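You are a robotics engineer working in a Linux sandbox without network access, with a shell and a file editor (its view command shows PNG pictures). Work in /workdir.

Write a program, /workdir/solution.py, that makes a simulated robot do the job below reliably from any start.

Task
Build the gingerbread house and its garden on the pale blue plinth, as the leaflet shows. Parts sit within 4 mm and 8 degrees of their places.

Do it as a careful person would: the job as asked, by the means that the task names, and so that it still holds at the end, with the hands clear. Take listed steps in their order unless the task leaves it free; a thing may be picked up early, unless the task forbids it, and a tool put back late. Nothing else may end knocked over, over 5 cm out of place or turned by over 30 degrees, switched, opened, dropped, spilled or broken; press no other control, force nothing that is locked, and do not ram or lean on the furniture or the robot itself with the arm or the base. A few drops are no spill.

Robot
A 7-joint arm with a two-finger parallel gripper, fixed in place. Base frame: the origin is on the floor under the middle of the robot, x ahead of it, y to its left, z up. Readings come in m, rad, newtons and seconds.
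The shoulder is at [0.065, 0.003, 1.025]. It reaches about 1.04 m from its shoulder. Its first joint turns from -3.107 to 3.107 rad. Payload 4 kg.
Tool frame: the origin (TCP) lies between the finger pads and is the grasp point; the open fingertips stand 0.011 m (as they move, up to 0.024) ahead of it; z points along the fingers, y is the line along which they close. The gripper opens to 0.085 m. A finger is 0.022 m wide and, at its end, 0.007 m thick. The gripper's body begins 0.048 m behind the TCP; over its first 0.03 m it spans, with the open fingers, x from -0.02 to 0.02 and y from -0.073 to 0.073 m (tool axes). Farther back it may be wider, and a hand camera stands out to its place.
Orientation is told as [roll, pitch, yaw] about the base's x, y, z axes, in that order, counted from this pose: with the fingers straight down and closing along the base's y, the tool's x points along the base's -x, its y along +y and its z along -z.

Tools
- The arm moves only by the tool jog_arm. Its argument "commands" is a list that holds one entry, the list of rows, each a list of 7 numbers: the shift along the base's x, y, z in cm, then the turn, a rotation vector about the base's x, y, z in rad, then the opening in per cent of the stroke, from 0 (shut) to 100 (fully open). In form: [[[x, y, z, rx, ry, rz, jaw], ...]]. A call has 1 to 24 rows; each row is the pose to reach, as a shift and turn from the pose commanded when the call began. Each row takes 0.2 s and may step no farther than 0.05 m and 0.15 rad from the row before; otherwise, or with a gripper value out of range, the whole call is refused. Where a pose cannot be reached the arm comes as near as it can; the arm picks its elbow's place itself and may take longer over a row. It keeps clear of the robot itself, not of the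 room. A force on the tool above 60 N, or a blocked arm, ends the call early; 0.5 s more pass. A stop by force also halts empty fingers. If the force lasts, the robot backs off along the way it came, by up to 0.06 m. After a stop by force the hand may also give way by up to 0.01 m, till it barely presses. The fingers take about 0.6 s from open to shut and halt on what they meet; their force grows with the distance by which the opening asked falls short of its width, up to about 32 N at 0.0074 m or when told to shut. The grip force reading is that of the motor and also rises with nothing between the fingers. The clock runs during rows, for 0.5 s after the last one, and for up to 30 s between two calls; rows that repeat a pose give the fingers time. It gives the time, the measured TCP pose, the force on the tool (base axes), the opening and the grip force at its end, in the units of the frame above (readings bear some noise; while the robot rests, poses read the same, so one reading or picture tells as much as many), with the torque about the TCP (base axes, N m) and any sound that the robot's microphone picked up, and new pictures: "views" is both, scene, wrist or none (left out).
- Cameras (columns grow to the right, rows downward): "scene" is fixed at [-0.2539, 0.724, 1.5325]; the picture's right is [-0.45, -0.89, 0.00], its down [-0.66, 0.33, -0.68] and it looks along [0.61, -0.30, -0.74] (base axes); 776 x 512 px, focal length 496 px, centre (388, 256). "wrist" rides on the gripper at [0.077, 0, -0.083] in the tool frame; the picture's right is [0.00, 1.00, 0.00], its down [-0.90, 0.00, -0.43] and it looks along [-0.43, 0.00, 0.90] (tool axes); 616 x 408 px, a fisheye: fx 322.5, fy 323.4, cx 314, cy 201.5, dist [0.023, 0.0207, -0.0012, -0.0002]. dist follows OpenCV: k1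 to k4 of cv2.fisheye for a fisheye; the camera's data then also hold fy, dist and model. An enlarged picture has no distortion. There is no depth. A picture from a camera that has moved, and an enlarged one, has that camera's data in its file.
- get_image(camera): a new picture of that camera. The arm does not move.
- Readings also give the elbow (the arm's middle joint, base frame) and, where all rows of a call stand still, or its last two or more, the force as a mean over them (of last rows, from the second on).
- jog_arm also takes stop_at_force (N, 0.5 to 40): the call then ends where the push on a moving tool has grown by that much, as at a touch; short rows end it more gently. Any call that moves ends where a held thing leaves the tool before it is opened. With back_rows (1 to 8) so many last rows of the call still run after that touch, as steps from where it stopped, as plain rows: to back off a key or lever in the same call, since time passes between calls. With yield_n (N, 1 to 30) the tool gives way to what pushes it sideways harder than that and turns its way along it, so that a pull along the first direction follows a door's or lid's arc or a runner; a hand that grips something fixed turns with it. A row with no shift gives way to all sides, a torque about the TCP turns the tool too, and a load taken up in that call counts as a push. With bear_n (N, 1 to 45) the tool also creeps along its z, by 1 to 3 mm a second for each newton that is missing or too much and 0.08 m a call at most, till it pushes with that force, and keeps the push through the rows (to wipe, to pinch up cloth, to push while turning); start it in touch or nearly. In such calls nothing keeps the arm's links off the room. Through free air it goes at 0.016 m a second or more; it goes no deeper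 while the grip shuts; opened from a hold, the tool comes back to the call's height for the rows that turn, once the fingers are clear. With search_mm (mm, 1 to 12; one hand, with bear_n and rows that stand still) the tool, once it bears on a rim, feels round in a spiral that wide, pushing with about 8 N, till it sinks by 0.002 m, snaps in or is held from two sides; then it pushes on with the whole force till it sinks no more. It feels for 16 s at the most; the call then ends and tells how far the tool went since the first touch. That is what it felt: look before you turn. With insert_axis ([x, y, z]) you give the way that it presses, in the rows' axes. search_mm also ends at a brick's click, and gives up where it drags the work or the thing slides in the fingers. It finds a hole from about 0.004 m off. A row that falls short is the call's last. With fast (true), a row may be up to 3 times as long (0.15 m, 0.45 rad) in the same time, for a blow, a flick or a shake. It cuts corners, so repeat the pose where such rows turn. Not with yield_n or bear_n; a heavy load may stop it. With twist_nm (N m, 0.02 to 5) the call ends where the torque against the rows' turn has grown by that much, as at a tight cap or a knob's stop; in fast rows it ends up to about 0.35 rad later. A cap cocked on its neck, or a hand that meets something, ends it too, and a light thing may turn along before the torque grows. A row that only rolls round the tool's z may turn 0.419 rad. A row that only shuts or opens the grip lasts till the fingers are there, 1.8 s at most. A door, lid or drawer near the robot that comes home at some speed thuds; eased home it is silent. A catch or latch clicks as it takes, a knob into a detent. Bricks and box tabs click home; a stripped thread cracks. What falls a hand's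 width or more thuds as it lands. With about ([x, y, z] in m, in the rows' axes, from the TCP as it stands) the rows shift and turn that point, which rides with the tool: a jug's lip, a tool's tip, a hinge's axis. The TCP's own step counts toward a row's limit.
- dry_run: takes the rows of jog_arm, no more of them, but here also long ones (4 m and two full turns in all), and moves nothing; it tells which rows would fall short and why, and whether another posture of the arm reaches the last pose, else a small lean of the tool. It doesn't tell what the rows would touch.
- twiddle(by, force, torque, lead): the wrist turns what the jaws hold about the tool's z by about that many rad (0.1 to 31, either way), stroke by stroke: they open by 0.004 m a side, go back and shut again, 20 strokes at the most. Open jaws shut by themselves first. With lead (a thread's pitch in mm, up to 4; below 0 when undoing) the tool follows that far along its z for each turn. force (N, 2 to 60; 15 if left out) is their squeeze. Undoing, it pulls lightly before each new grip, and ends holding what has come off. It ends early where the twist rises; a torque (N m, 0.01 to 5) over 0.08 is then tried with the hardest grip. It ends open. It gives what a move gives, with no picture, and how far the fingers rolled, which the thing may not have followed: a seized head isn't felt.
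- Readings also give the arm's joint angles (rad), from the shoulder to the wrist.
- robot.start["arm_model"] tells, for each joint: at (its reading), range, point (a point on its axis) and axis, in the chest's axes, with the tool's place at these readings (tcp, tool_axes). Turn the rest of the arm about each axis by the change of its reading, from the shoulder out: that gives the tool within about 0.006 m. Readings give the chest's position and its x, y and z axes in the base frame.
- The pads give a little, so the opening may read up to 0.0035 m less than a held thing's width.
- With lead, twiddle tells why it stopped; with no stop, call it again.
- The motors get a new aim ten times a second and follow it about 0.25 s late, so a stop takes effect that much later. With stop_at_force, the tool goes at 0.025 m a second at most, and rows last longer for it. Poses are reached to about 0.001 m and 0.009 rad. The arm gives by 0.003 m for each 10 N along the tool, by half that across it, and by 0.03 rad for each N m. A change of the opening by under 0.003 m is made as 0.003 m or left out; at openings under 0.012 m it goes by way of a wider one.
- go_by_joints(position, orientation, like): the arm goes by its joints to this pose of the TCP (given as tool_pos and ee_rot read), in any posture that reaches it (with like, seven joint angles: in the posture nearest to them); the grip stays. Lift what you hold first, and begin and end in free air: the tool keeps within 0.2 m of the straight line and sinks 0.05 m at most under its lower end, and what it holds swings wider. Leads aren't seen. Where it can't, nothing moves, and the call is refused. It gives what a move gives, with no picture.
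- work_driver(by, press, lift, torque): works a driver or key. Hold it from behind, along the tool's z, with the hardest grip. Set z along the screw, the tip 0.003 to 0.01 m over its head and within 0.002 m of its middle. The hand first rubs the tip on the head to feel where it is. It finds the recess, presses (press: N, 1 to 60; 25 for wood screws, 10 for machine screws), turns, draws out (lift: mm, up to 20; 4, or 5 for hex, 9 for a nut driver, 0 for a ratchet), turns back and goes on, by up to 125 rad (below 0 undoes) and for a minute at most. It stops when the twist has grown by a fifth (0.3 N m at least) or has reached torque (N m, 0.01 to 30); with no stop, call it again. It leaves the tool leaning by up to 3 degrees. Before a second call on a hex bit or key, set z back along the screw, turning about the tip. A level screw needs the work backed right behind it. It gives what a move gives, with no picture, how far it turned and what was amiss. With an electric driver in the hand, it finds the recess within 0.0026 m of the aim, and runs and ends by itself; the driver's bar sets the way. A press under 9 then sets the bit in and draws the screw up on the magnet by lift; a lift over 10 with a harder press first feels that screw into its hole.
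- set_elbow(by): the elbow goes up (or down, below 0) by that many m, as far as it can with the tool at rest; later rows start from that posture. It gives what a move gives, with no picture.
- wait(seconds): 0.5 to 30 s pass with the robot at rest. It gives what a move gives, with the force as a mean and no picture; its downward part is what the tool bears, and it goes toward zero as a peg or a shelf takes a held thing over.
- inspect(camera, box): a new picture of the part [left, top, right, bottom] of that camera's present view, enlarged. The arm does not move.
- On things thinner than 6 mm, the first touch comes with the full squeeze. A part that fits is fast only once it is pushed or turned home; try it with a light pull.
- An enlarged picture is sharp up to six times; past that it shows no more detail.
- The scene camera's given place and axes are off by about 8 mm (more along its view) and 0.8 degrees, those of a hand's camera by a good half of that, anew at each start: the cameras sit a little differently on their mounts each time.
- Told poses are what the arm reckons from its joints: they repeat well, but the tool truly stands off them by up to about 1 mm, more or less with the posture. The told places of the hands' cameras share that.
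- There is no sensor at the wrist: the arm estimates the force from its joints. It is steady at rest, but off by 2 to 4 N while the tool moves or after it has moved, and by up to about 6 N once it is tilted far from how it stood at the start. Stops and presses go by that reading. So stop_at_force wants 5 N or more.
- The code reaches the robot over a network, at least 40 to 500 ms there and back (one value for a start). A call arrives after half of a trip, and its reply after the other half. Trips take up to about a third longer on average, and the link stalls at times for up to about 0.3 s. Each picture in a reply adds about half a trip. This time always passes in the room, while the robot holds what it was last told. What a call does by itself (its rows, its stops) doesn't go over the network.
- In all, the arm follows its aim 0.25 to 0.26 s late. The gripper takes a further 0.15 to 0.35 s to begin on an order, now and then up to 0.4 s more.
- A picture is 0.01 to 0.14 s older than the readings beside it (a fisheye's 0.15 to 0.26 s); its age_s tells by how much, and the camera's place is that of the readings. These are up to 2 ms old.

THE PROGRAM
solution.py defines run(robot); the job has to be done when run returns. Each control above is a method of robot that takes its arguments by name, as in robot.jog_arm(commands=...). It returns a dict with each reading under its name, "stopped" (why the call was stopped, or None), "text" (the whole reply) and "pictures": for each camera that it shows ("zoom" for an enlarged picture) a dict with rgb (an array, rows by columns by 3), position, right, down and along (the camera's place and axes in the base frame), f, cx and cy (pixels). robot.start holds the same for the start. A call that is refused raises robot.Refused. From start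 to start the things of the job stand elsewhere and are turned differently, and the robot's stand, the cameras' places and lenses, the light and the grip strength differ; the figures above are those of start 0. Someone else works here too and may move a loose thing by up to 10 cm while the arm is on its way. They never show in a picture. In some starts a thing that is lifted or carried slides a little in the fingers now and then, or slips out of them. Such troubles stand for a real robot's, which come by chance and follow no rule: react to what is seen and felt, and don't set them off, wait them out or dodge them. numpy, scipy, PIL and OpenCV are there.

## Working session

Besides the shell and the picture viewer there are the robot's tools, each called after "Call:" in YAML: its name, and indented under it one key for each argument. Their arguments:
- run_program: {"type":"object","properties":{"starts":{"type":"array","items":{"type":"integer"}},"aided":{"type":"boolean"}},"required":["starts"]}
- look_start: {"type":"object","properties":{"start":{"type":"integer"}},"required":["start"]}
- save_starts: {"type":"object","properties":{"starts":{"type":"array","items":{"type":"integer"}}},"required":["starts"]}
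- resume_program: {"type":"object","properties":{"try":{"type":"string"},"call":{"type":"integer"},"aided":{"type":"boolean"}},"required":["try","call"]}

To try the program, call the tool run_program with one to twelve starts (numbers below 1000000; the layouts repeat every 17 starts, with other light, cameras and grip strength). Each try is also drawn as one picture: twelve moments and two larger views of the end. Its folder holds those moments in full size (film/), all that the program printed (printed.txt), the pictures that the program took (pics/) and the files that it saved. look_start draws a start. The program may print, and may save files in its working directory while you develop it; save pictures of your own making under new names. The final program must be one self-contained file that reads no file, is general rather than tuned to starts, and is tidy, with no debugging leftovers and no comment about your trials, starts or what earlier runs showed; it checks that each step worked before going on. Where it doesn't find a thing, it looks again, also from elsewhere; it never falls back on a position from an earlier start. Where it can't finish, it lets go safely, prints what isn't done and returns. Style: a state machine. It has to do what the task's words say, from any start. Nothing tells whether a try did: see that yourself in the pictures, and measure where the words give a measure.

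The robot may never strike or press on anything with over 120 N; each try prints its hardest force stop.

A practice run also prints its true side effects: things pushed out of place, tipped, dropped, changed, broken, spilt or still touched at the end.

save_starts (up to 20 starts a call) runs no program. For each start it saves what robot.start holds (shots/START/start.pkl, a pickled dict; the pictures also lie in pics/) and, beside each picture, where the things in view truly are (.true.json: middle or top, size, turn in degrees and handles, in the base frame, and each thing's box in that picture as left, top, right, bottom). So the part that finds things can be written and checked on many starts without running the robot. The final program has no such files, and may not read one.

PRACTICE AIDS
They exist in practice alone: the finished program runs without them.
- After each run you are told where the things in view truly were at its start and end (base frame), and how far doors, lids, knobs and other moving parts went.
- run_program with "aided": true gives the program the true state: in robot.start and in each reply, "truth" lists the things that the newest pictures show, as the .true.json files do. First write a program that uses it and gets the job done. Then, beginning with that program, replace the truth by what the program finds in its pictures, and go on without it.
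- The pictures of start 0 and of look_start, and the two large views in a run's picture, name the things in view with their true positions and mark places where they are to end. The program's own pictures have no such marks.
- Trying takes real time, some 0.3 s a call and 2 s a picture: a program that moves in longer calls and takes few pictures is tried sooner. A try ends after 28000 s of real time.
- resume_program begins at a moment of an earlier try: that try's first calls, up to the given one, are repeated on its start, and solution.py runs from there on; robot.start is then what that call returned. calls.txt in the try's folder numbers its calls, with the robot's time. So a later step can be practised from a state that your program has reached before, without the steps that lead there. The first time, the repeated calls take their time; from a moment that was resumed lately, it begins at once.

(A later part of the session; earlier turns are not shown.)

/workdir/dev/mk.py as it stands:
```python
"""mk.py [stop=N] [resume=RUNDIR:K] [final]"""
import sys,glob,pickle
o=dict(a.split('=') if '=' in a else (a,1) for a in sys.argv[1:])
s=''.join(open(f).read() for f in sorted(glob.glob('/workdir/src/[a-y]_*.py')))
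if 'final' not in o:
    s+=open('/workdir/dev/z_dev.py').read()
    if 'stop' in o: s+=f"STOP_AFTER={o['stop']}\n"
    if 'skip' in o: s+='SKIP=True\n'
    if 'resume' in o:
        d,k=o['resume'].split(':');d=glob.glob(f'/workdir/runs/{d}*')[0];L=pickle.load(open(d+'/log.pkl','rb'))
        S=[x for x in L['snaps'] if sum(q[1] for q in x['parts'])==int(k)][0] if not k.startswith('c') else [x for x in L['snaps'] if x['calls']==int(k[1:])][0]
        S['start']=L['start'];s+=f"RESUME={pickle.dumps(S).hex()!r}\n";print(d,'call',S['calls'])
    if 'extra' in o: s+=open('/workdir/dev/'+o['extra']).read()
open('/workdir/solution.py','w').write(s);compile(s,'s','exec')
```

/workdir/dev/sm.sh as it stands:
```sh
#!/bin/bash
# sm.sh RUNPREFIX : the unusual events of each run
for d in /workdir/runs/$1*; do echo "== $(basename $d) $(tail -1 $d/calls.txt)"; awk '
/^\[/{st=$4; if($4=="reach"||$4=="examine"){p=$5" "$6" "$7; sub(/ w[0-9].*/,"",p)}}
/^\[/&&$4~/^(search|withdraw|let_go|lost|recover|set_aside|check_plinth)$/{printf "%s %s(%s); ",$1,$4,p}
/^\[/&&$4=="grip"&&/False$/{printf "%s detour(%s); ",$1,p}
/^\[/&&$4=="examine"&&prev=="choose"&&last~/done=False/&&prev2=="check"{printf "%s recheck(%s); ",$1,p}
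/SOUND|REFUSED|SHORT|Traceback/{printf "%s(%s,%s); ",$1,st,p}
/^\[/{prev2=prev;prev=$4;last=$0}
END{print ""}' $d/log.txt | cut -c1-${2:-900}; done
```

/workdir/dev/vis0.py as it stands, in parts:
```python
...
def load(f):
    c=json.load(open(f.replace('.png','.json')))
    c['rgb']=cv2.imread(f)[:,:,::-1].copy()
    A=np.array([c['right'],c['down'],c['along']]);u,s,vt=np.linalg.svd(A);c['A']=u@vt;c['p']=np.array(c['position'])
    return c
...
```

```bash
cd /workdir/dev; python - <<'E'
import pickle,numpy as np
np.set_printoptions(precision=1,suppress=True,linewidth=200)
rows=pickle.load(open('t46.pkl','rb'))
for r in rows:
    if np.abs(r['old'][:3]).max()>3.0 or np.abs(r['new'][:3]).max()>3.0 or abs(r['old'][3])>3.5 or abs(r['new'][3])>3.5:
        print(r['run'][:3],r['run'][9:],r['k'],r['state'][:6],r['n'],r['shape'][:10],r['old'],r['new'],round(r['mo'],2),round(r['mn'],2))
E
```

```text
024 44 25 approa 0 WINDOW_GAB [ 2.1 -0.1  3.3  0.6] [ 2.1 -0.2  3.2  0.6] 0.74 0.74
024 44 29 insert 1 WINDOW_GAB [3.8 0.4 2.6 1.4] [3.8 0.3 2.5 1.6] 0.78 0.77
024 44 31 insert 2 WINDOW_GAB [3.3 1.7 2.9 1.2] [2.9 1.5 2.9 0.9] 0.7 0.68
024 44 36 approa 0 WALL [ 1.4 -0.5  3.2  0.3] [ 1.4 -0.5  3.2  0.3] 0.63 0.63
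024 44 69 insert 2 WALL [ 1.6  2.   7.8 -0.7] [5.8 1.6 5.5 3.4] 0.54 0.54
024 44 71 align 2 WALL [ 1.2  1.3  8.5 -0.7] [ 1.5  1.1  8.4 -0.6] 0.64 0.64
024 44 73 insert 3 WALL [ 1.1  1.8  9.8 -1.6] [ 1.1  1.7  9.8 -1.6] 0.56 0.56
024 44 75 insert 4 WALL [ 0.9  1.3 19.7 -1.3] [ 0.9  1.3 19.7 -1.3] 0.55 0.55
024 44 77 align 4 WALL [ 1.1  0.6 19.9 -1.2] [ 1.1  0.6 19.9 -1.2] 0.6 0.59
024 44 79 insert 5 WALL [ 1.3  1.6 20.3 -2. ] [ 1.1  1.8 20.4 -2. ] 0.55 0.52
024 44 81 insert 6 WALL [ 1.3  1.3 21.3 -2.9] [-0.4  1.1 21.3 -2.8] 0.44 0.4
024 46 59 approa 0 PANEL [-0.1 -0.  -5.1 -0.6] [-0.1 -0.  -5.1 -0.6] 0.51 0.51
024 46 61 align 0 PANEL [ 0.6 -0.  -5.8 -0.7] [ 0.6 -0.  -5.8 -0.7] 0.47 0.46
024 46 63 insert 1 PANEL [ 0.4  0.1 -4.9 -0.3] [ 0.4  0.2 -4.8 -0.3] 0.47 0.47
024 46 95 insert 1 ROLL [ 0.7  1.5 -2.1  4.1] [ 0.1  1.4 -1.   1.8] 0.33 0.34
026 44 20 insert 2 DOOR_GABLE [5.2 0.3 7.8 7.9] [5.1 0.3 7.7 7.9] 0.68 0.67
026 44 22 align 2 DOOR_GABLE [ 4.8 -0.1  7.9  7.8] [ 4.9 -0.1  8.   7.8] 0.67 0.67
026 44 24 align 2 DOOR_GABLE [6.3 0.3 7.2 8. ] [5.9 0.3 7.1 7.8] 0.57 0.57
026 44 26 insert 3 DOOR_GABLE [7.6 0.1 8.2 9.7] [8.  0.2 8.4 9.7] 0.58 0.59
026 44 28 insert 4 DOOR_GABLE [ 9.4  0.4 14.5 14.8] [ 9.7  0.4 14.7 14.9] 0.65 0.64
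026 44 30 align 4 DOOR_GABLE [ 9.7  0.4 14.6 14.8] [ 9.7  0.4 14.7 14.8] 0.66 0.66
026 44 32 align 4 DOOR_GABLE [11.   0.3 12.8 14.6] [10.9  0.3 12.8 14.5] 0.61 0.6
026 44 34 insert 5 DOOR_GABLE [12.6  0.7 13.9 16. ] [12.8  0.7 14.  16.1] 0.65 0.64
026 44 36 insert 6 DOOR_GABLE [16.2  0.3 20.4 22.9] [16.2  0.3 20.5 22.8] 0.63 0.63
026 44 38 align 6 DOOR_GABLE [15.4  0.3 19.9 22.7] [15.8  0.3 20.1 22.8] 0.61 0.61
026 44 40 align 6 DOOR_GABLE [18.1  0.4 16.7 22.8] [18.3  0.5 17.1 22.7] 0.55 0.55
026 44 42 insert 7 DOOR_GABLE [19.2  1.  16.8 23.9] [19.3  1.  17.5 23.6] 0.59 0.59
026 44 44 insert 8 DOOR_GABLE [22.2  1.1 23.5 30.1] [22.2  1.1 23.2 30.4] 0.69 0.68
026 44 46 align 8 DOOR_GABLE [21.8  0.5 23.6 29.8] [21.7  0.5 23.4 29.8] 0.68 0.67
026 44 48 align 8 DOOR_GABLE [25.2  0.9 20.2 30.2] [25.1  0.9 19.9 30.4] 0.62 0.63
026 44 50 insert 9 DOOR_GABLE [26.3  0.7 20.2 31.8] [26.3  0.7 20.3 31.8] 0.6 0.6
026 44 52 insert 10 DOOR_GABLE [25.7  0.8 29.1 34.5] [25.4  0.8 29.1 34.4] 0.72 0.74
026 44 54 align 10 DOOR_GABLE [25.9  0.8 28.9 34.4] [25.6  0.7 28.9 34.2] 0.76 0.76
026 44 56 align 10 DOOR_GABLE [31.2  0.6 25.6 38.3] [27.7  1.  27.4 34.3] 0.72 0.7
026 44 58 align 10 DOOR_GABLE [29.5  0.4 25.4 34.3] [29.3  0.4 25.4 34.2] 0.68 0.67
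026 44 60 align 10 DOOR_GABLE [27.3  0.8 27.7 34.3] [27.5  0.8 27.5 34.2] 0.67 0.67
026 44 62 insert 11 DOOR_GABLE [28.8  1.  28.6 37.7] [29.7  1.  28.5 37.9] 0.68 0.66
026 44 64 insert 12 DOOR_GABLE [26.2  0.7 29.1 37.3] [30.   0.8 28.9 38.5] 0.53 0.51
026 44 72 align 0 DOOR_GABLE [ 1.9 -0.5 -3.8 -1.1] [-0.6 -1.3 -0.9 -0.6] 0.63 0.64
026 44 74 insert 1 DOOR_GABLE [ 0.7 -0.  -3.6 -1.9] [-1.5 -0.8 -0.9 -1.1] 0.7 0.72
026 44 84 insert 4 DOOR_GABLE [-1.5  0.1  5.  -4.2] [-3.1 -0.1  6.7 -5.6] 0.64 0.68
026 44 86 align 4 DOOR_GABLE [-2.5  0.4  7.  -5.5] [-2.6  0.4  7.1 -5.5] 0.62 0.63
026 44 88 align 4 DOOR_GABLE [-2.8  0.1  6.5 -5.3] [-2.9  0.1  6.6 -5.3] 0.6 0.61
026 44 90 insert 5 DOOR_GABLE [-2.7  0.5  6.6 -5.4] [-2.9  0.4  6.6 -5.5] 0.65 0.63
026 44 92 insert 6 DOOR_GABLE [-11.5  -1.   11.7 -14.7] [-11.6  -1.   11.6 -14.8] 0.77 0.77
026 44 94 align 6 DOOR_GABLE [-11.3  -0.9  11.7 -14.9] [-11.2  -0.8  11.9 -14.7] 0.67 0.66
026 44 96 align 6 DOOR_GABLE [ -7.    0.5  10.7 -11.9] [-10.6  -0.2  11.9 -12.5] 0.61 0.61
026 44 98 align 6 DOOR_GABLE [ -5.8   0.3  10.1 -11.8] [ -9.   -0.5  12.6 -12.1] 0.64 0.61
026 44 100 insert 7 DOOR_GABLE [ -6.1   0.4  10.6 -12. ] [ -9.3  -0.4  13.1 -12.3] 0.66 0.66
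026 44 102 insert 8 DOOR_GABLE [-12.3  -0.5  19.  -14.7] [ -7.3   0.3  17.3 -10.2] 0.68 0.61
026 44 104 align 8 DOOR_GABLE [ -7.6  -0.1  19.8 -12.7] [-6.2 -0.1 19.4 -9.1] 0.59 0.61
026 44 106 align 8 DOOR_GABLE [ -7.5   0.3  19.4 -12.7] [-6.6  0.3 18.6 -9.4] 0.56 0.53
026 44 108 insert 9 DOOR_GABLE [ -8.4  -0.4  19.9 -14.1] [ -7.3  -0.5  19.6 -10.4] 0.63 0.56
026 44 110 insert 10 DOOR_GABLE [-11.2   0.1  25.  -16.8] [-11.2   0.1  25.  -16.8] 0.74 0.73
026 44 112 align 10 DOOR_GABLE [-11.1   0.7  25.9 -19.8] [-11.2   0.4  25.2 -17. ] 0.67 0.65
026 44 114 align 10 DOOR_GABLE [-14.2   0.4  23.4 -19.7] [-13.8   0.2  23.  -16.5] 0.66 0.59
026 44 116 insert 11 DOOR_GABLE [-13.5  -0.2  23.3 -19.4] [-13.5  -0.5  23.5 -16.2] 0.69 0.65
026 44 118 insert 12 DOOR_GABLE [-12.9  -0.2  23.5 -18.6] [-12.5  -0.4  23.3 -15.4] 0.73 0.68
026 44 128 insert 1 WINDOW_GAB [3.7 0.5 2.3 1.3] [3.7 0.4 2.2 2. ] 0.79 0.75
026 44 130 insert 2 WINDOW_GAB [3.5 0.6 1.8 1.3] [3.5 0.6 1.8 1.7] 0.79 0.77
026 44 262 insert 2 FIGURE [-0.9  1.   9.2  3.1] [-3.4  0.6  7.9 -0. ] 0.63 0.53
026 44 264 align 2 FIGURE [-0.2  1.   9.2  4.1] [-1.4  0.8  8.4  2.7] 0.61 0.61
026 44 266 align 2 FIGURE [0.1 0.8 9.1 3.8] [-2.8  0.4  8.1  0.2] 0.59 0.56
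026 44 268 insert 3 FIGURE [-0.   1.1 10.1  4.2] [-3.3  0.5  8.9 -0.2] 0.62 0.62
026 44 270 insert 4 FIGURE [-2.4  0.5 17.4 10. ] [-3.3  0.7 17.5  3.3] 0.65 0.63
026 44 272 align 4 FIGURE [-3.   0.2 17.3  9.5] [-2.6  0.5 17.1  4.1] 0.61 0.61
026 44 274 align 4 FIGURE [ 1.9  0.6 15.6 12. ] [-1.   0.4 16.7  4. ] 0.59 0.6
026 44 276 align 4 FIGURE [ 4.3  0.9 15.8 14. ] [-0.3  0.4 16.2  4.4] 0.57 0.61
026 44 278 insert 5 FIGURE [ 5.9  1.2 15.7 15.4] [ 0.6  0.4 16.3  5.4] 0.6 0.63
026 44 280 insert 6 FIGURE [ 3.6  1.  17.4 12.3] [-0.2  0.6 18.1  3.6] 0.63 0.57
026 44 282 align 6 FIGURE [ 4.7  0.8 17.6 15.5] [ 0.2  0.4 17.6  4.5] 0.56 0.55
026 44 284 insert 7 FIGURE [ 7.   1.1 17.8 15.1] [ 0.6  0.2 18.2  4.1] 0.6 0.59
026 44 286 insert 8 FIGURE [12.   1.8 25.1 26.1] [-0.8  0.1 28.1 11.8] 0.55 0.54
026 44 288 align 8 FIGURE [12.6  1.8 26.4 25.8] [-0.6 -0.2 28.5 11.8] 0.51 0.55
026 44 290 align 8 FIGURE [16.8  2.3 23.4 23.4] [ 4.4 -0.  26.  10.5] 0.42 0.55
026 44 292 insert 9 FIGURE [13.6  1.8 25.1 21.4] [ 3.7 -0.1 26.5 10.4] 0.47 0.51
026 44 294 insert 10 FIGURE [13.5  1.5 25.4 20.4] [ 9.9  0.6 22.6 18.9] 0.47 0.56
026 44 296 align 10 FIGURE [12.1  1.6 24.5 18.7] [ 9.5  0.9 22.8 18.5] 0.53 0.51
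026 44 298 align 10 FIGURE [ 8.5  1.3 24.8 18.7] [ 7.2  0.8 24.2 18. ] 0.57 0.58
026 44 300 insert 11 FIGURE [ 7.9  1.  24.9 18.5] [ 7.3  0.7 24.4 18.4] 0.56 0.57
026 44 302 insert 12 FIGURE [ 8.5  1.  24.3 19. ] [ 7.4  0.7 23.9 18.3] 0.64 0.65
026 44 310 align 0 ORANGE_GUM [3.4 0.9 2.8 2.5] [0.7 0.4 0.4 1.6] 0.24 0.19
026 44 312 insert 1 ORANGE_GUM [2.3 1.1 3.1 1.4] [-3.   1.1  0.7 -2.4] 0.32 0.37
026 44 331 insert 1 CANDY [-1.3  0.4 -3.5 -4.1] [-0.   0.1 -0.  -0. ] 0.36 0.23
026 44 333 insert 2 CANDY [-1.4  0.6 -3.8 -4.4] [ 0.2  0.  -0.1  0.2] 0.27 0.14
026 44 342 insert 1 CANDY [-0.9 -0.3  1.3 -3.7] [ 0.1 -0.1  0.1  0.1] 0.31 0.26
026 44 385 insert 1 FENCE [ 1.  -0.6  3.9  2.1] [ 1.1 -0.6  4.9  1.5] 0.26 0.25
026 44 387 insert 2 FENCE [ 0.8 -0.7  4.5  1.3] [ 0.6 -0.6  4.4  0.8] 0.3 0.28
026 55 60 approa 0 PANEL [ 1.8  0.3 -6.9  2.2] [ 1.8  0.3 -6.9  2.2] 0.65 0.65
026 55 62 align 0 PANEL [ 1.4 -0.1 -7.3  2. ] [ 1.4 -0.1 -7.2  2. ] 0.56 0.56
026 55 64 insert 1 PANEL [ 1.6 -0.1 -6.5  2.1] [ 1.6 -0.1 -6.4  2.2] 0.48 0.47
026 55 172 align 0 ORANGE_GUM [ 0.9 -0.7  3.   0.5] [ 0.8 -0.7  3.   0.5] 0.27 0.28
026 55 174 insert 1 ORANGE_GUM [ 0.7 -0.5  5.2  0.9] [ 0.7 -0.3  5.   0.6] 0.33 0.33
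026 55 206 insert 2 CANDY [ -1.9   0.3   2.9 -11. ] [ 0. -0. -0.  0.] 0.16 0.05
028 66 36 approa 0 WALL [-1.5  1.1  3.4 -0.5] [-1.4  1.   3.2 -0.7] 0.66 0.66
028 66 47 approa 0 WALL [-1.7  0.6  3.1 -0.6] [-1.6  0.5  3.  -0.7] 0.57 0.56
028 66 174 insert 1 ORANGE_GUM [-7.1 -0.1 -4.5  2.7] [-7.7 -0.2 -4.  -1.8] 0.6 0.6
028 66 193 insert 1 CANDY [-1.1  0.7  5.3 -3.4] [-0.3  0.1  0.  -0.4] 0.27 0.14
028 66 195 align 1 CANDY [-1.   0.4  5.7 -2.7] [-0.3  0.   0.1 -0.4] 0.33 0.21
028 66 197 align 1 CANDY [-1.1  1.   5.7 -2.6] [-0.3  0.2 -0.  -0.3] 0.36 0.18
028 66 199 insert 2 CANDY [-1.5  0.8  6.2 -2. ] [-0.2  0.1 -0.1 -0.2] 0.19 0.1
028 66 201 insert 3 CANDY [-1.1  0.6  5.9 -1.9] [-0.   0.  -0.  -0.1] 0.14 0.07
028 66 203 align 3 CANDY [-2.7  0.9  5.9 -3.7] [-0.4  0.2 -0.  -0.5] 0.41 0.18
028 66 205 insert 4 CANDY [-2.3  0.7  7.5 -1.1] [-0.   0.1  0.  -0.1] 0.21 0.11
028 66 207 insert 5 CANDY [-2.9  0.7  7.6 -1.4] [-0.   0.1 -0.  -0. ] 0.18 0.09
028 66 209 align 5 CANDY [-3.1  1.3  5.6 -3.5] [-2.6  0.2 -1.  -3. ] 0.32 0.17
028 66 211 insert 6 CANDY [-2.2  0.7  6.9 -1. ] [-0.   0.1 -0.  -0. ] 0.17 0.09
028 66 213 insert 7 CANDY [-3.4  0.8  6.9 -2.1] [-0.   0.1 -0.  -0. ] 0.19 0.06
028 66 215 align 7 CANDY [-4.5  0.9  5.5 -3.8] [-3.5  0.2  0.9 -3.3] 0.32 0.18
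028 66 217 insert 8 CANDY [-4.5  1.   6.3 -3.1] [-3.6  0.3  0.9 -3.4] 0.21 0.13
028 66 219 insert 9 CANDY [-4.4  0.6  6.4 -3. ] [-3.5  0.2  0.9 -3.3] 0.16 0.09
028 66 221 align 9 CANDY [-5.3  1.1  6.  -3.6] [-3.7  0.3  0.9 -3.5] 0.33 0.17
028 66 223 insert 10 CANDY [-5.5  0.6  5.8 -4.1] [-3.5  0.2  0.9 -3.3] 0.16 0.09
028 66 225 insert 11 CANDY [-6.   0.5  5.8 -4.3] [-3.5  0.2  0.8 -3.3] 0.19 0.11
028 66 226 approa 11 CANDY [-7.4  1.   6.3 -6.2] [-7.1  0.6  0.5 -7.1] 0.45 0.34
028 66 227 align 11 CANDY [-7.6  1.   6.  -6.5] [-7.2  0.6  0.3 -7.2] 0.43 0.37
028 66 228 insert 12 CANDY [-6.7  0.9  7.6 -3.8] [-7.2  0.7  0.4 -7.2] 0.43 0.32
028 66 229 insert 13 CANDY [-8.3  1.1  8.7 -5.2] [-7.2  0.7  0.4 -7.2] 0.34 0.27
028 66 230 align 13 CANDY [-7.7  1.2  6.2 -6.5] [-7.4  0.8  0.2 -7.4] 0.5 0.37
028 66 231 insert 14 CANDY [-8.1  1.1  7.5 -5.1] [-7.2  0.7  0.4 -7.3] 0.35 0.28
028 66 232 insert 15 CANDY [-9.5  1.5  8.5 -6.3] [-7.2  0.7  0.4 -7.2] 0.35 0.29
028 66 233 align 15 CANDY [-7.7  1.1  6.3 -5.7] [-7.3  0.8  0.4 -7.3] 0.46 0.37
028 66 234 insert 16 CANDY [-7.   1.3  7.7 -3.7] [-7.2  0.7  0.4 -7.3] 0.44 0.29
028 66 235 insert 17 CANDY [-7.6  1.3  7.8 -3.4] [-7.2  0.6  0.4 -7.2] 0.34 0.27
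028 66 236 align 17 CANDY [-8.2  1.2  6.6 -4.8] [-7.2  0.7  0.3 -7.3] 0.43 0.32
028 66 237 align 17 CANDY [-8.6  1.   5.7 -6.6] [-7.2  0.7  0.5 -7.3] 0.44 0.33
028 66 238 insert 18 CANDY [-9.7  0.5  6.7 -5.9] [-7.2  0.7  0.4 -7.2] 0.36 0.31
028 66 239 insert 19 CANDY [-10.7   0.6   7.1  -5.8] [-7.2  0.7  0.4 -7.2] 0.36 0.25
028 66 240 align 19 CANDY [-9.   1.   5.3 -6.7] [-7.4  0.8  0.3 -7.4] 0.43 0.35
028 66 241 align 19 CANDY [-8.9  0.8  5.2 -7.5] [-7.4  0.8  0.2 -7.5] 0.47 0.37
028 66 242 insert 20 CANDY [-10.1   0.5   6.9  -6.1] [-7.2  0.7  0.3 -7.2] 0.34 0.31
028 66 243 insert 21 CANDY [-7.3  1.2 19.5 -5.6] [-7.2  0.7  0.2 -7.3] 0.49 0.31
028 66 244 align 21 CANDY [-7.4  1.4 19.3 -5.6] [-7.2  0.7  0.3 -7.2] 0.47 0.28
028 66 245 recove 21 CANDY [-6.8  1.3 19.6 -5.3] [-7.2  0.7  0.4 -7.2] 0.44 0.27
028 66 246 approa 21 CANDY [-6.2  1.4 20.3 -2.9] [-7.7  0.8  0.4 -7.9] 0.45 0.36
028 66 247 recove 21 CANDY [-6.2  1.5 19.3 -5.4] [-7.2  0.6  0.6 -7.2] 0.43 0.29
028 66 248 approa 21 CANDY [-6.1  1.4 20.2 -3.7] [-7.6  0.8  0.6 -7.7] 0.41 0.34
028 66 249 align 21 CANDY [-6.4  1.5 19.3 -4.4] [-7.1  0.7  0.6 -7.2] 0.43 0.28
028 66 250 recove 21 CANDY [-6.5  1.6 19.1 -4.6] [-7.2  0.6  0.5 -7.2] 0.42 0.28
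028 66 251 approa 21 CANDY [-6.2  1.5 20.  -3.4] [-7.1  0.8  0.3 -7.1] 0.43 0.33
028 66 252 align 21 CANDY [-6.3  1.5 19.1 -4.8] [-7.2  0.7  0.6 -7.2] 0.43 0.29
028 66 253 recove 21 CANDY [-6.6  1.6 19.1 -5.9] [-7.2  0.7  0.5 -7.2] 0.47 0.28
028 66 254 approa 21 CANDY [-6.1  1.4 19.9 -3.4] [-7.6  0.8  0.4 -7.7] 0.45 0.39
028 66 255 align 21 CANDY [-6.4  1.5 19.1 -5.5] [-7.1  0.6  0.6 -7.2] 0.46 0.3
028 66 256 recove 21 CANDY [-6.8  1.5 19.3 -5.6] [-7.2  0.6  0.4 -7.2] 0.44 0.23
028 66 257 approa 21 CANDY [-6.2  1.5 20.2 -3.1] [-7.6  0.8  0.3 -7.7] 0.47 0.38
028 66 258 align 21 CANDY [-6.5  1.4 19.2 -5.4] [-7.2  0.7  0.6 -7.2] 0.45 0.3
028 66 259 recove 21 CANDY [-6.7  1.6 19.  -5.3] [-7.2  0.7  0.5 -7.2] 0.5 0.27
028 66 260 approa 21 CANDY [-6.1  1.2 20.1 -3.8] [-7.7  0.7  0.6 -7.8] 0.42 0.34
028 66 261 align 21 CANDY [-6.5  1.6 19.1 -5.7] [-7.2  0.6  0.6 -7.2] 0.48 0.29
```

```bash
cd /workdir; python dev/mk.py; awk 'length>120' src/*.py
```

```text
(no output)
```

Call:
run_program:
  starts: [66,63,67,68,69,70,71,72,73,74]

```text
start 66: the program ran to its end; ended at 2070 s after 1456 calls; force stops 0; side effects: none; picture: runs/029_start66/film.png
truly, at the start (base frame, m): candy stick middle [0.028, 0.523, 0.76], turned -45.0 degrees; window gable middle [0.279, 0.569, 0.781], turned -45.0 degrees; side wall middle [0.191, 0.658, 0.762], turned -45.0 degrees; side wall middle [0.159, 0.626, 0.762], turned -45.0 degrees; chocolate chimney middle [0.366, 0.118, 0.745], turned 145.0 degrees; door gable middle [0.247, 0.537, 0.781], turned -45.0 degrees; dark tree half middle [0.12, 0.601, 0.76], turned -45.0 degrees; dark tree half middle [0.18, 0.541, 0.76], turned -45.0 degrees; biscuit door middle [0.24, 0.481, 0.755], turned -45.0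 degrees; gingerbread figure middle [0.209, 0.449, 0.763], turned -45.0 degrees; wafer fence middle [0.088, 0.569, 0.749], turned -45.0 degrees; wafer fence middle [0.148, 0.509, 0.749], turned -45.0 degrees; light tree half middle [0.431, 0.106, 0.759], turned -45.0 degrees; roof panel middle [0.543, 0.209, 0.736], turned 138.0 degrees; gumdrop middle [0.107, 0.501, 0.74], turned -131.0 degrees; light tree half middle [0.491, 0.046, 0.759], turned -45.0 degrees
truly, at the end (base frame, m): candy stick middle [0.293, 0.293, 0.761], turned -135.0 degrees; window gable middle [0.429, 0.386, 0.782], turned -45.0 degrees; side wall middle [0.429, 0.321, 0.763], turned -135.0 degrees; chocolate chimney middle [0.419, 0.376, 0.851], turned -45.0 degrees; door gable middle [0.364, 0.321, 0.782], turned -45.0 degrees; dark tree half middle [0.328, 0.436, 0.761], turned -44.0 degrees; dark tree half middle [0.478, 0.286, 0.761], turned 135.0 degrees; biscuit door middle [0.36, 0.291, 0.756], turned -135.0 degrees; gingerbread figure middle [0.294, 0.357, 0.764], turned -45.0 degrees; wafer fence middle [0.261, 0.325, 0.75], turned 135.0 degrees; wafer fence middle [0.368, 0.218, 0.75], turned 135.0 degrees; light tree half middle [0.328, 0.436, 0.775], turned -135.0 degrees; roof panel middle [0.373, 0.377, 0.824], turned -45.0 degrees; gumdrop middle [0.395, 0.253, 0.744], turned -40.0 degrees; light tree half middle [0.478, 0.286, 0.775], turned -135.0 degrees; roof panel middle [0.42, 0.33, 0.824], turned 135.0 degrees
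stopped: stopped in row 1: the held thing left the tool; the commanded pose is now the measured one
the orange gumdrop has left the fingers
the house and its garden are built

start 63: the program ran to its end; ended at 1108 s after 871 calls; force stops 0; side effects: none; picture: runs/029_start63/film.png
truly, at the start (base frame, m): candy stick middle [0.39, 0.5, 0.76], turned -90.0 degrees; window gable middle [0.6, 0.355, 0.781], turned -90.0 degrees; side wall middle [0.6, 0.48, 0.762], turned -90.0 degrees; side wall middle [0.555, 0.48, 0.762], turned -90.0 degrees; chocolate chimney middle [0.351, -0.233, 0.745], turned -90.0 degrees; door gable middle [0.555, 0.355, 0.781], turned -90.0 degrees; dark tree half middle [0.51, 0.49, 0.76], turned -90.0 degrees; dark tree half middle [0.51, 0.405, 0.76], turned -90.0 degrees; biscuit door middle [0.51, 0.32, 0.755], turned -90.0 degrees; gingerbread figure middle [0.465, 0.32, 0.763], turned -90.0 degrees; wafer fence middle [0.465, 0.49, 0.749], turned -90.0 degrees; wafer fence middle [0.465, 0.405, 0.749], turned -90.0 degrees; light tree half middle [0.38, -0.08, 0.759], turned -90.0 degrees; roof panel middle [0.605, -0.122, 0.736], turned -50.0 degrees; gumdrop middle [0.32, 0.455, 0.734], turned -80.0 degrees; light tree half middle [0.38, -0.165, 0.759], turned -90.0 degrees
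truly, at the end (base frame, m): candy stick middle [0.414, 0.15, 0.761], turned 165.0 degrees; window gable middle [0.576, 0.12, 0.782], turned -90.0 degrees; side wall middle [0.53, 0.073, 0.763], turned 180.0 degrees; chocolate chimney middle [0.562, 0.12, 0.851], turned 90.0 degrees; door gable middle [0.484, 0.12, 0.782], turned -90.0 degrees; dark tree half middle [0.54, 0.226, 0.761], turned -89.0 degrees; dark tree half middle [0.54, 0.014, 0.761], turned 90.0 degrees; biscuit door middle [0.46, 0.102, 0.756], turned -179.0 degrees; gingerbread figure middle [0.46, 0.195, 0.764], turned -90.0 degrees; wafer fence middle [0.414, 0.195, 0.75], turned -90.0 degrees; wafer fence middle [0.414, 0.045, 0.75], turned 90.0 degrees; light tree half middle [0.54, 0.226, 0.775], turned 0.0 degrees; roof panel middle [0.531, 0.153, 0.824], turned -90.0 degrees; gumdrop middle [0.458, 0.05, 0.744], turned -36.0 degrees; light tree half middle [0.541, 0.014, 0.775], turned 0.0 degrees; roof panel middle [0.53, 0.086, 0.824], turned -90.0 degrees
the house and its garden are built

start 67: the program ran to its end; ended at 1140 s after 856 calls; force stops 0; side effects: none; picture: runs/029_start67/film.png
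truly, at the start (base frame, m): candy stick middle [-0.007, 0.629, 0.76], turned -45.0 degrees; window gable middle [0.244, 0.675, 0.781], turned -45.0 degrees; side wall middle [0.156, 0.764, 0.762], turned -45.0 degrees; side wall middle [0.124, 0.732, 0.762], turned -45.0 degrees; chocolate chimney middle [0.327, 0.209, 0.742], turned 75.0 degrees; door gable middle [0.212, 0.643, 0.781], turned -45.0 degrees; dark tree half middle [0.085, 0.707, 0.76], turned -45.0 degrees; dark tree half middle [0.145, 0.647, 0.76], turned -45.0 degrees; biscuit door middle [0.205, 0.587, 0.755], turned -45.0 degrees; gingerbread figure middle [0.173, 0.555, 0.763], turned -45.0 degrees; wafer fence middle [0.053, 0.675, 0.749], turned -45.0 degrees; wafer fence middle [0.113, 0.615, 0.749], turned -45.0 degrees; light tree half middle [0.396, 0.212, 0.759], turned -45.0 degrees; roof panel middle [0.541, 0.282, 0.736], turned 74.0 degrees; gumdrop middle [0.033, 0.524, 0.74], turned 139.0 degrees; light tree half middle [0.456, 0.152, 0.759], turned -45.0 degrees
truly, at the end (base frame, m): candy stick middle [0.258, 0.399, 0.761], turned -45.0 degrees; window gable middle [0.393, 0.492, 0.782], turned -45.0 degrees; side wall middle [0.393, 0.427, 0.763], turned -135.0 degrees; chocolate chimney middle [0.383, 0.482, 0.851], turned 135.0 degrees; door gable middle [0.328, 0.427, 0.782], turned -45.0 degrees; dark tree half middle [0.293, 0.542, 0.761], turned 135.0 degrees; dark tree half middle [0.443, 0.392, 0.761], turned -45.0 degrees; biscuit door middle [0.324, 0.397, 0.756], turned -135.0 degrees; gingerbread figure middle [0.258, 0.463, 0.764], turned -45.0 degrees; wafer fence middle [0.225, 0.431, 0.75], turned -45.0 degrees; wafer fence middle [0.332, 0.325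, 0.75], turned 135.0 degrees; light tree half middle [0.292, 0.542, 0.775], turned 45.0 degrees; roof panel middle [0.336, 0.483, 0.824], turned 135.0 degrees; gumdrop middle [0.359, 0.359, 0.744], turned -177.0 degrees; light tree half middle [0.443, 0.392, 0.775], turned 45.0 degrees; roof panel middle [0.385, 0.436, 0.824], turned -45.0 degrees
the house and its garden are built

start 68: the program ran to its end; ended at 1346 s after 923 calls; force stops 0; side effects: none; picture: runs/029_start68/film.png
truly, at the start (base frame, m): candy stick middle [0.064, 0.629, 0.76], turned -45.0 degrees; window gable middle [0.315, 0.675, 0.781], turned -45.0 degrees; side wall middle [0.226, 0.764, 0.762], turned -45.0 degrees; side wall middle [0.195, 0.732, 0.762], turned -45.0 degrees; chocolate chimney middle [0.649, 0.088, 0.742], turned -58.0 degrees; door gable middle [0.283, 0.643, 0.781], turned -45.0 degrees; dark tree half middle [0.156, 0.707, 0.76], turned -45.0 degrees; dark tree half middle [0.216, 0.647, 0.76], turned -45.0 degrees; biscuit door middle [0.276, 0.587, 0.755], turned -45.0 degrees; gingerbread figure middle [0.244, 0.555, 0.763], turned -45.0 degrees; wafer fence middle [0.124, 0.675, 0.749], turned -45.0 degrees; wafer fence middle [0.184, 0.615, 0.749], turned -45.0 degrees; light tree half middle [0.467, 0.212, 0.759], turned -45.0 degrees; roof panel middle [0.615, 0.356, 0.736], turned 113.0 degrees; gumdrop middle [0.004, 0.57, 0.729], turned -45.0 degrees; light tree half middle [0.527, 0.152, 0.759], turned -45.0 degrees
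truly, at the end (base frame, m): candy stick middle [0.328, 0.399, 0.761], turned -90.0 degrees; window gable middle [0.464, 0.492, 0.782], turned -45.0 degrees; side wall middle [0.465, 0.427, 0.763], turned -135.0 degrees; chocolate chimney middle [0.454, 0.482, 0.851], turned -45.0 degrees; door gable middle [0.399, 0.427, 0.782], turned -45.0 degrees; dark tree half middle [0.364, 0.542, 0.761], turned 135.0 degrees; dark tree half middle [0.513, 0.392, 0.761], turned -45.0 degrees; biscuit door middle [0.395, 0.397, 0.756], turned -135.0 degrees; gingerbread figure middle [0.329, 0.463, 0.764], turned -45.0 degrees; wafer fence middle [0.296, 0.431, 0.75], turned -45.0 degrees; wafer fence middle [0.402, 0.325, 0.75], turned 135.0 degrees; light tree half middle [0.364, 0.541, 0.775], turned -136.0 degrees; roof panel middle [0.408, 0.483, 0.824], turned 135.0 degrees; gumdrop middle [0.43, 0.359, 0.744], turned -24.0 degrees; light tree half middle [0.514, 0.392, 0.775], turned 45.0 degrees; roof panel middle [0.455, 0.435, 0.824], turned 135.0 degrees
the house and its garden are built

start 69: the program ran to its end; ended at 1191 s after 874 calls; force stops 0; side effects: none; picture: runs/029_start69/film.png
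truly, at the start (base frame, m): candy stick middle [0.064, 0.629, 0.76], turned -45.0 degrees; window gable middle [0.315, 0.675, 0.781], turned -45.0 degrees; side wall middle [0.226, 0.764, 0.762], turned -45.0 degrees; side wall middle [0.195, 0.732, 0.762], turned -45.0 degrees; chocolate chimney middle [0.677, 0.149, 0.745], turned 77.0 degrees; door gable middle [0.283, 0.643, 0.781], turned -45.0 degrees; dark tree half middle [0.156, 0.707, 0.76], turned -45.0 degrees; dark tree half middle [0.216, 0.647, 0.76], turned -45.0 degrees; biscuit door middle [0.276, 0.587, 0.755], turned -45.0 degrees; gingerbread figure middle [0.244, 0.555, 0.763], turned -45.0 degrees; wafer fence middle [0.124, 0.675, 0.749], turned -45.0 degrees; wafer fence middle [0.184, 0.615, 0.749], turned -45.0 degrees; light tree half middle [0.467, 0.212, 0.759], turned -45.0 degrees; roof panel middle [0.594, 0.325, 0.736], turned -45.0 degrees; gumdrop middle [0.025, 0.728, 0.734], turned 155.0 degrees; light tree half middle [0.527, 0.152, 0.759], turned -45.0 degrees
truly, at the end (base frame, m): candy stick middle [0.328, 0.399, 0.761], turned -105.0 degrees; window gable middle [0.464, 0.492, 0.782], turned -45.0 degrees; side wall middle [0.398, 0.492, 0.763], turned -135.0 degrees; side wall middle [0.464, 0.427, 0.763], turned -135.0 degrees; chocolate chimney middle [0.454, 0.483, 0.851], turned 135.0 degrees; door gable middle [0.399, 0.427, 0.782], turned -45.0 degrees; dark tree half middle [0.364, 0.542, 0.761], turned 135.0 degrees; dark tree half middle [0.513, 0.392, 0.761], turned -45.0 degrees; biscuit door middle [0.394, 0.398, 0.756], turned -134.0 degrees; gingerbread figure middle [0.329, 0.463, 0.764], turned -45.0 degrees; wafer fence middle [0.296, 0.431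, 0.75], turned 135.0 degrees; wafer fence middle [0.402, 0.325, 0.75], turned 135.0 degrees; light tree half middle [0.364, 0.541, 0.775], turned -134.0 degrees; roof panel middle [0.407, 0.483, 0.824], turned 135.0 degrees; gumdrop middle [0.43, 0.359, 0.744], turned 107.0 degrees; light tree half middle [0.513, 0.392, 0.775], turned 45.0 degrees
the house and its garden are built

start 70: the program ran to its end; ended at 1327 s after 953 calls; force stops 0; side effects: none; picture: runs/029_start70/film.png
truly, at the start (base frame, m): candy stick middle [0.028, 0.665, 0.76], turned -45.0 degrees; window gable middle [0.279, 0.711, 0.781], turned -45.0 degrees; side wall middle [0.191, 0.799, 0.762], turned -45.0 degrees; side wall middle [0.159, 0.767, 0.762], turned -45.0 degrees; chocolate chimney middle [0.547, 0.238, 0.745], turned 53.0 degrees; door gable middle [0.248, 0.679, 0.781], turned -45.0 degrees; dark tree half middle [0.12, 0.742, 0.76], turned -45.0 degrees; dark tree half middle [0.18, 0.682, 0.76], turned -45.0 degrees; biscuit door middle [0.241, 0.622, 0.755], turned -45.0 degrees; gingerbread figure middle [0.209, 0.59, 0.763], turned -45.0 degrees; wafer fence middle [0.089, 0.711, 0.749], turned -45.0 degrees; wafer fence middle [0.149, 0.651, 0.749], turned -45.0 degrees; light tree half middle [0.431, 0.247, 0.759], turned -45.0 degrees; roof panel middle [0.603, 0.382, 0.736], turned 126.0 degrees; gumdrop middle [0.042, 0.698, 0.74], turned 160.0 degrees; light tree half middle [0.491, 0.187, 0.759], turned -45.0 degrees
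truly, at the end (base frame, m): candy stick middle [0.293, 0.435, 0.761], turned 121.0 degrees; window gable middle [0.429, 0.527, 0.782], turned -45.0 degrees; side wall middle [0.363, 0.528, 0.763], turned -135.0 degrees; side wall middle [0.429, 0.462, 0.763], turned -135.0 degrees; chocolate chimney middle [0.419, 0.518, 0.851], turned -45.0 degrees; door gable middle [0.364, 0.462, 0.782], turned -45.0 degrees; dark tree half middle [0.328, 0.577, 0.761], turned 135.0 degrees; dark tree half middle [0.478, 0.427, 0.761], turned -45.0 degrees; biscuit door middle [0.36, 0.433, 0.756], turned -135.0 degrees; gingerbread figure middle [0.294, 0.499, 0.764], turned -45.0 degrees; wafer fence middle [0.261, 0.466, 0.75], turned 134.0 degrees; wafer fence middle [0.367, 0.36, 0.75], turned 135.0 degrees; light tree half middle [0.328, 0.577, 0.775], turned -135.0 degrees; roof panel middle [0.373, 0.52, 0.824], turned 135.0 degrees; gumdrop middle [0.394, 0.395, 0.744], turned 174.0 degrees; light tree half middle [0.478, 0.427, 0.775], turned -135.0 degrees
the house and its garden are built

start 71: the program ran to its end; ended at 1100 s after 871 calls; force stops 0; side effects: none; picture: runs/029_start71/film.png
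truly, at the start (base frame, m): candy stick middle [0.028, 0.523, 0.76], turned -45.0 degrees; window gable middle [0.279, 0.569, 0.781], turned -45.0 degrees; side wall middle [0.191, 0.658, 0.762], turned -45.0 degrees; side wall middle [0.159, 0.626, 0.762], turned -45.0 degrees; chocolate chimney middle [0.472, 0.015, 0.745], turned 126.0 degrees; door gable middle [0.248, 0.537, 0.781], turned -45.0 degrees; dark tree half middle [0.12, 0.601, 0.76], turned -45.0 degrees; dark tree half middle [0.18, 0.541, 0.76], turned -45.0 degrees; biscuit door middle [0.241, 0.481, 0.755], turned -45.0 degrees; gingerbread figure middle [0.209, 0.449, 0.763], turned -45.0 degrees; wafer fence middle [0.089, 0.569, 0.749], turned -45.0 degrees; wafer fence middle [0.149, 0.509, 0.749], turned -45.0 degrees; light tree half middle [0.431, 0.106, 0.759], turned -45.0 degrees; roof panel middle [0.622, 0.181, 0.736], turned -136.0 degrees; gumdrop middle [0.272, 0.756, 0.734], turned 160.0 degrees; light tree half middle [0.491, 0.046, 0.759], turned -45.0 degrees
truly, at the end (base frame, m): candy stick middle [0.293, 0.293, 0.761], turned -135.0 degrees; window gable middle [0.429, 0.386, 0.782], turned -45.0 degrees; side wall middle [0.363, 0.387, 0.763], turned -135.0 degrees; side wall middle [0.429, 0.321, 0.763], turned -135.0 degrees; chocolate chimney middle [0.419, 0.376, 0.851], turned -45.0 degrees; door gable middle [0.363, 0.321, 0.782], turned -45.0 degrees; dark tree half middle [0.328, 0.436, 0.761], turned -45.0 degrees; dark tree half middle [0.478, 0.286, 0.761], turned 135.0 degrees; biscuit door middle [0.359, 0.291, 0.756], turned 46.0 degrees; gingerbread figure middle [0.294, 0.357, 0.764], turned -45.0 degrees; wafer fence middle [0.261, 0.325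, 0.75], turned -45.0 degrees; wafer fence middle [0.367, 0.219, 0.75], turned 135.0 degrees; light tree half middle [0.328, 0.436, 0.775], turned -135.0 degrees; roof panel middle [0.372, 0.377, 0.824], turned 135.0 degrees; gumdrop middle [0.394, 0.254, 0.744], turned -172.0 degrees; light tree half middle [0.478, 0.286, 0.775], turned -135.0 degrees
the house and its garden are built

start 72: the program ran to its end; ended at 1377 s after 919 calls; force stops 0; side effects: none; picture: runs/029_start72/film.png
truly, at the start (base frame, m): candy stick middle [-0.007, 0.629, 0.76], turned -45.0 degrees; window gable middle [0.244, 0.675, 0.781], turned -45.0 degrees; side wall middle [0.156, 0.764, 0.762], turned -45.0 degrees; side wall middle [0.124, 0.732, 0.762], turned -45.0 degrees; chocolate chimney middle [0.339, 0.199, 0.742], turned 54.0 degrees; door gable middle [0.212, 0.643, 0.781], turned -45.0 degrees; dark tree half middle [0.085, 0.707, 0.76], turned -45.0 degrees; dark tree half middle [0.145, 0.647, 0.76], turned -45.0 degrees; biscuit door middle [0.205, 0.587, 0.755], turned -45.0 degrees; gingerbread figure middle [0.173, 0.555, 0.763], turned -45.0 degrees; wafer fence middle [0.053, 0.675, 0.749], turned -45.0 degrees; wafer fence middle [0.113, 0.615, 0.749], turned -45.0 degrees; light tree half middle [0.396, 0.212, 0.759], turned -45.0 degrees; roof panel middle [0.57, 0.322, 0.736], turned -46.0 degrees; gumdrop middle [0.033, 0.774, 0.734], turned 28.0 degrees; light tree half middle [0.456, 0.152, 0.759], turned -45.0 degrees
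truly, at the end (base frame, m): candy stick middle [0.257, 0.399, 0.761], turned -90.0 degrees; window gable middle [0.393, 0.492, 0.782], turned -45.0 degrees; side wall middle [0.328, 0.493, 0.763], turned -135.0 degrees; side wall middle [0.393, 0.427, 0.763], turned -135.0 degrees; chocolate chimney middle [0.383, 0.482, 0.851], turned 135.0 degrees; door gable middle [0.328, 0.427, 0.782], turned -45.0 degrees; dark tree half middle [0.293, 0.542, 0.761], turned 135.0 degrees; dark tree half middle [0.443, 0.392, 0.761], turned 135.0 degrees; biscuit door middle [0.324, 0.398, 0.756], turned -135.0 degrees; gingerbread figure middle [0.258, 0.463, 0.764], turned -45.0 degrees; wafer fence middle [0.226, 0.431, 0.75], turned 135.0 degrees; wafer fence middle [0.332, 0.325, 0.75], turned 135.0 degrees; light tree half middle [0.292, 0.542, 0.775], turned -135.0 degrees; roof panel middle [0.337, 0.483, 0.824], turned 135.0 degrees; gumdrop middle [0.359, 0.359, 0.744], turned 7.0 degrees; light tree half middle [0.442, 0.392, 0.775], turned -135.0 degrees
the house and its garden are built

start 73: the program ran to its end; ended at 1304 s after 875 calls; force stops 0; side effects: none; picture: runs/029_start73/film.png
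truly, at the start (base frame, m): candy stick middle [0.39, 0.5, 0.76], turned -90.0 degrees; window gable middle [0.6, 0.355, 0.781], turned -90.0 degrees; side wall middle [0.6, 0.48, 0.762], turned -90.0 degrees; side wall middle [0.555, 0.48, 0.762], turned -90.0 degrees; chocolate chimney middle [0.526, -0.209, 0.745], turned 86.0 degrees; door gable middle [0.555, 0.355, 0.781], turned -90.0 degrees; dark tree half middle [0.51, 0.49, 0.76], turned -90.0 degrees; dark tree half middle [0.51, 0.405, 0.76], turned -90.0 degrees; biscuit door middle [0.51, 0.32, 0.755], turned -90.0 degrees; gingerbread figure middle [0.465, 0.32, 0.763], turned -90.0 degrees; wafer fence middle [0.465, 0.49, 0.749], turned -90.0 degrees; wafer fence middle [0.465, 0.405, 0.749], turned -90.0 degrees; light tree half middle [0.38, -0.08, 0.759], turned -90.0 degrees; roof panel middle [0.642, -0.103, 0.734], turned -2.0 degrees; gumdrop middle [0.424, 0.424, 0.74], turned -13.0 degrees; light tree half middle [0.38, -0.165, 0.759], turned -90.0 degrees
truly, at the end (base frame, m): candy stick middle [0.414, 0.15, 0.761], turned -135.0 degrees; window gable middle [0.576, 0.12, 0.782], turned -90.0 degrees; side wall middle [0.53, 0.166, 0.763], turned 0.0 degrees; side wall middle [0.53, 0.074, 0.763], turned -180.0 degrees; chocolate chimney middle [0.562, 0.12, 0.851], turned 90.0 degrees; door gable middle [0.484, 0.12, 0.782], turned -90.0 degrees; dark tree half middle [0.54, 0.226, 0.761], turned 90.0 degrees; dark tree half middle [0.54, 0.014, 0.761], turned -90.0 degrees; biscuit door middle [0.46, 0.102, 0.756], turned 0.0 degrees; gingerbread figure middle [0.46, 0.195, 0.764], turned -90.0 degrees; wafer fence middle [0.414, 0.195, 0.75], turned 90.0 degrees; wafer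 fence middle [0.414, 0.045, 0.75], turned -90.0 degrees; light tree half middle [0.54, 0.226, 0.775], turned -180.0 degrees; roof panel middle [0.53, 0.086, 0.824], turned -90.0 degrees; gumdrop middle [0.458, 0.05, 0.744], turned -113.0 degrees; light tree half middle [0.54, 0.014, 0.775], turned 0.0 degrees
the house and its garden are built

start 74: the program ran to its end; ended at 1301 s after 902 calls; force stops 0; side effects: none; picture: runs/029_start74/film.png
truly, at the start (base frame, m): candy stick middle [0.099, 0.523, 0.76], turned -45.0 degrees; window gable middle [0.35, 0.569, 0.781], turned -45.0 degrees; side wall middle [0.262, 0.658, 0.762], turned -45.0 degrees; side wall middle [0.23, 0.626, 0.762], turned -45.0 degrees; chocolate chimney middle [0.648, -0.099, 0.731], turned 30.0 degrees; door gable middle [0.318, 0.537, 0.781], turned -45.0 degrees; dark tree half middle [0.191, 0.601, 0.76], turned -45.0 degrees; dark tree half middle [0.251, 0.541, 0.76], turned -45.0 degrees; biscuit door middle [0.311, 0.481, 0.755], turned -45.0 degrees; gingerbread figure middle [0.279, 0.449, 0.763], turned -45.0 degrees; wafer fence middle [0.159, 0.569, 0.749], turned -45.0 degrees; wafer fence middle [0.219, 0.509, 0.749], turned -45.0 degrees; light tree half middle [0.502, 0.106, 0.759], turned -45.0 degrees; roof panel middle [0.629, 0.219, 0.736], turned -45.0 degrees; gumdrop middle [0.011, 0.641, 0.734], turned -163.0 degrees; light tree half middle [0.562, 0.046, 0.759], turned -45.0 degrees
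truly, at the end (base frame, m): candy stick middle [0.364, 0.293, 0.761], turned 0.0 degrees; window gable middle [0.499, 0.386, 0.782], turned -45.0 degrees; side wall middle [0.5, 0.321, 0.763], turned -135.0 degrees; chocolate chimney middle [0.49, 0.377, 0.851], turned 135.0 degrees; door gable middle [0.434, 0.321, 0.782], turned -45.0 degrees; dark tree half middle [0.399, 0.436, 0.761], turned -45.0 degrees; dark tree half middle [0.549, 0.286, 0.761], turned 135.0 degrees; biscuit door middle [0.43, 0.291, 0.756], turned -135.0 degrees; gingerbread figure middle [0.364, 0.357, 0.764], turned -45.0 degrees; wafer fence middle [0.332, 0.324, 0.75], turned 135.0 degrees; wafer fence middle [0.438, 0.219, 0.75], turned 135.0 degrees; light tree half middle [0.399, 0.435, 0.775], turned -135.0 degrees; roof panel middle [0.491, 0.33, 0.824], turned 135.0 degrees; gumdrop middle [0.466, 0.254, 0.744], turned -168.0 degrees; light tree half middle [0.549, 0.285, 0.775], turned 45.0 degrees; roof panel middle [0.443, 0.377, 0.824], turned 135.0 degrees
the house and its garden are built
```

```bash
cd /workdir; bash dev/sm.sh 029 1200; rm -rf src_bak4; cp -r src src_bak4
```

```text
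== 029_start63 871 1108.3 s jog_arm

== 029_start66 1456 2070.1 s set_elbow
[634 recheck(orange gumdrop); [671 withdraw(orange gumdrop); [687 recheck(orange gumdrop); [712 let_go(orange gumdrop); [769 recheck(orange gumdrop); [809 withdraw(orange gumdrop); [820 withdraw(orange gumdrop); [821 recover(orange gumdrop); [847 lost(orange gumdrop); [849 search(orange gumdrop); [862 search(orange gumdrop); [886 detour(orange gumdrop); [915 withdraw(orange gumdrop); [942 detour(orange gumdrop); [1082 withdraw(right candy stick); [1257 detour(right roof panel); [1289 detour(right roof panel); 
== 029_start67 856 1139.5 s set_elbow

== 029_start68 923 1345.5 s set_elbow
[623 detour(orange gumdrop); 
== 029_start69 874 1191.4 s jog_arm

== 029_start70 953 1327.2 s set_elbow
[69 withdraw(door gable); [80 withdraw(door gable); [185 detour(left wall); [204 withdraw(left wall); [213 withdraw(left wall); 
== 029_start71 871 1100.2 s jog_arm
[820 withdraw(left fence); 
== 029_start72 919 1376.5 s set_elbow

== 029_start73 875 1303.6 s jog_arm

== 029_start74 902 1301.0 s set_elbow
[324 detour(chimney); 
```

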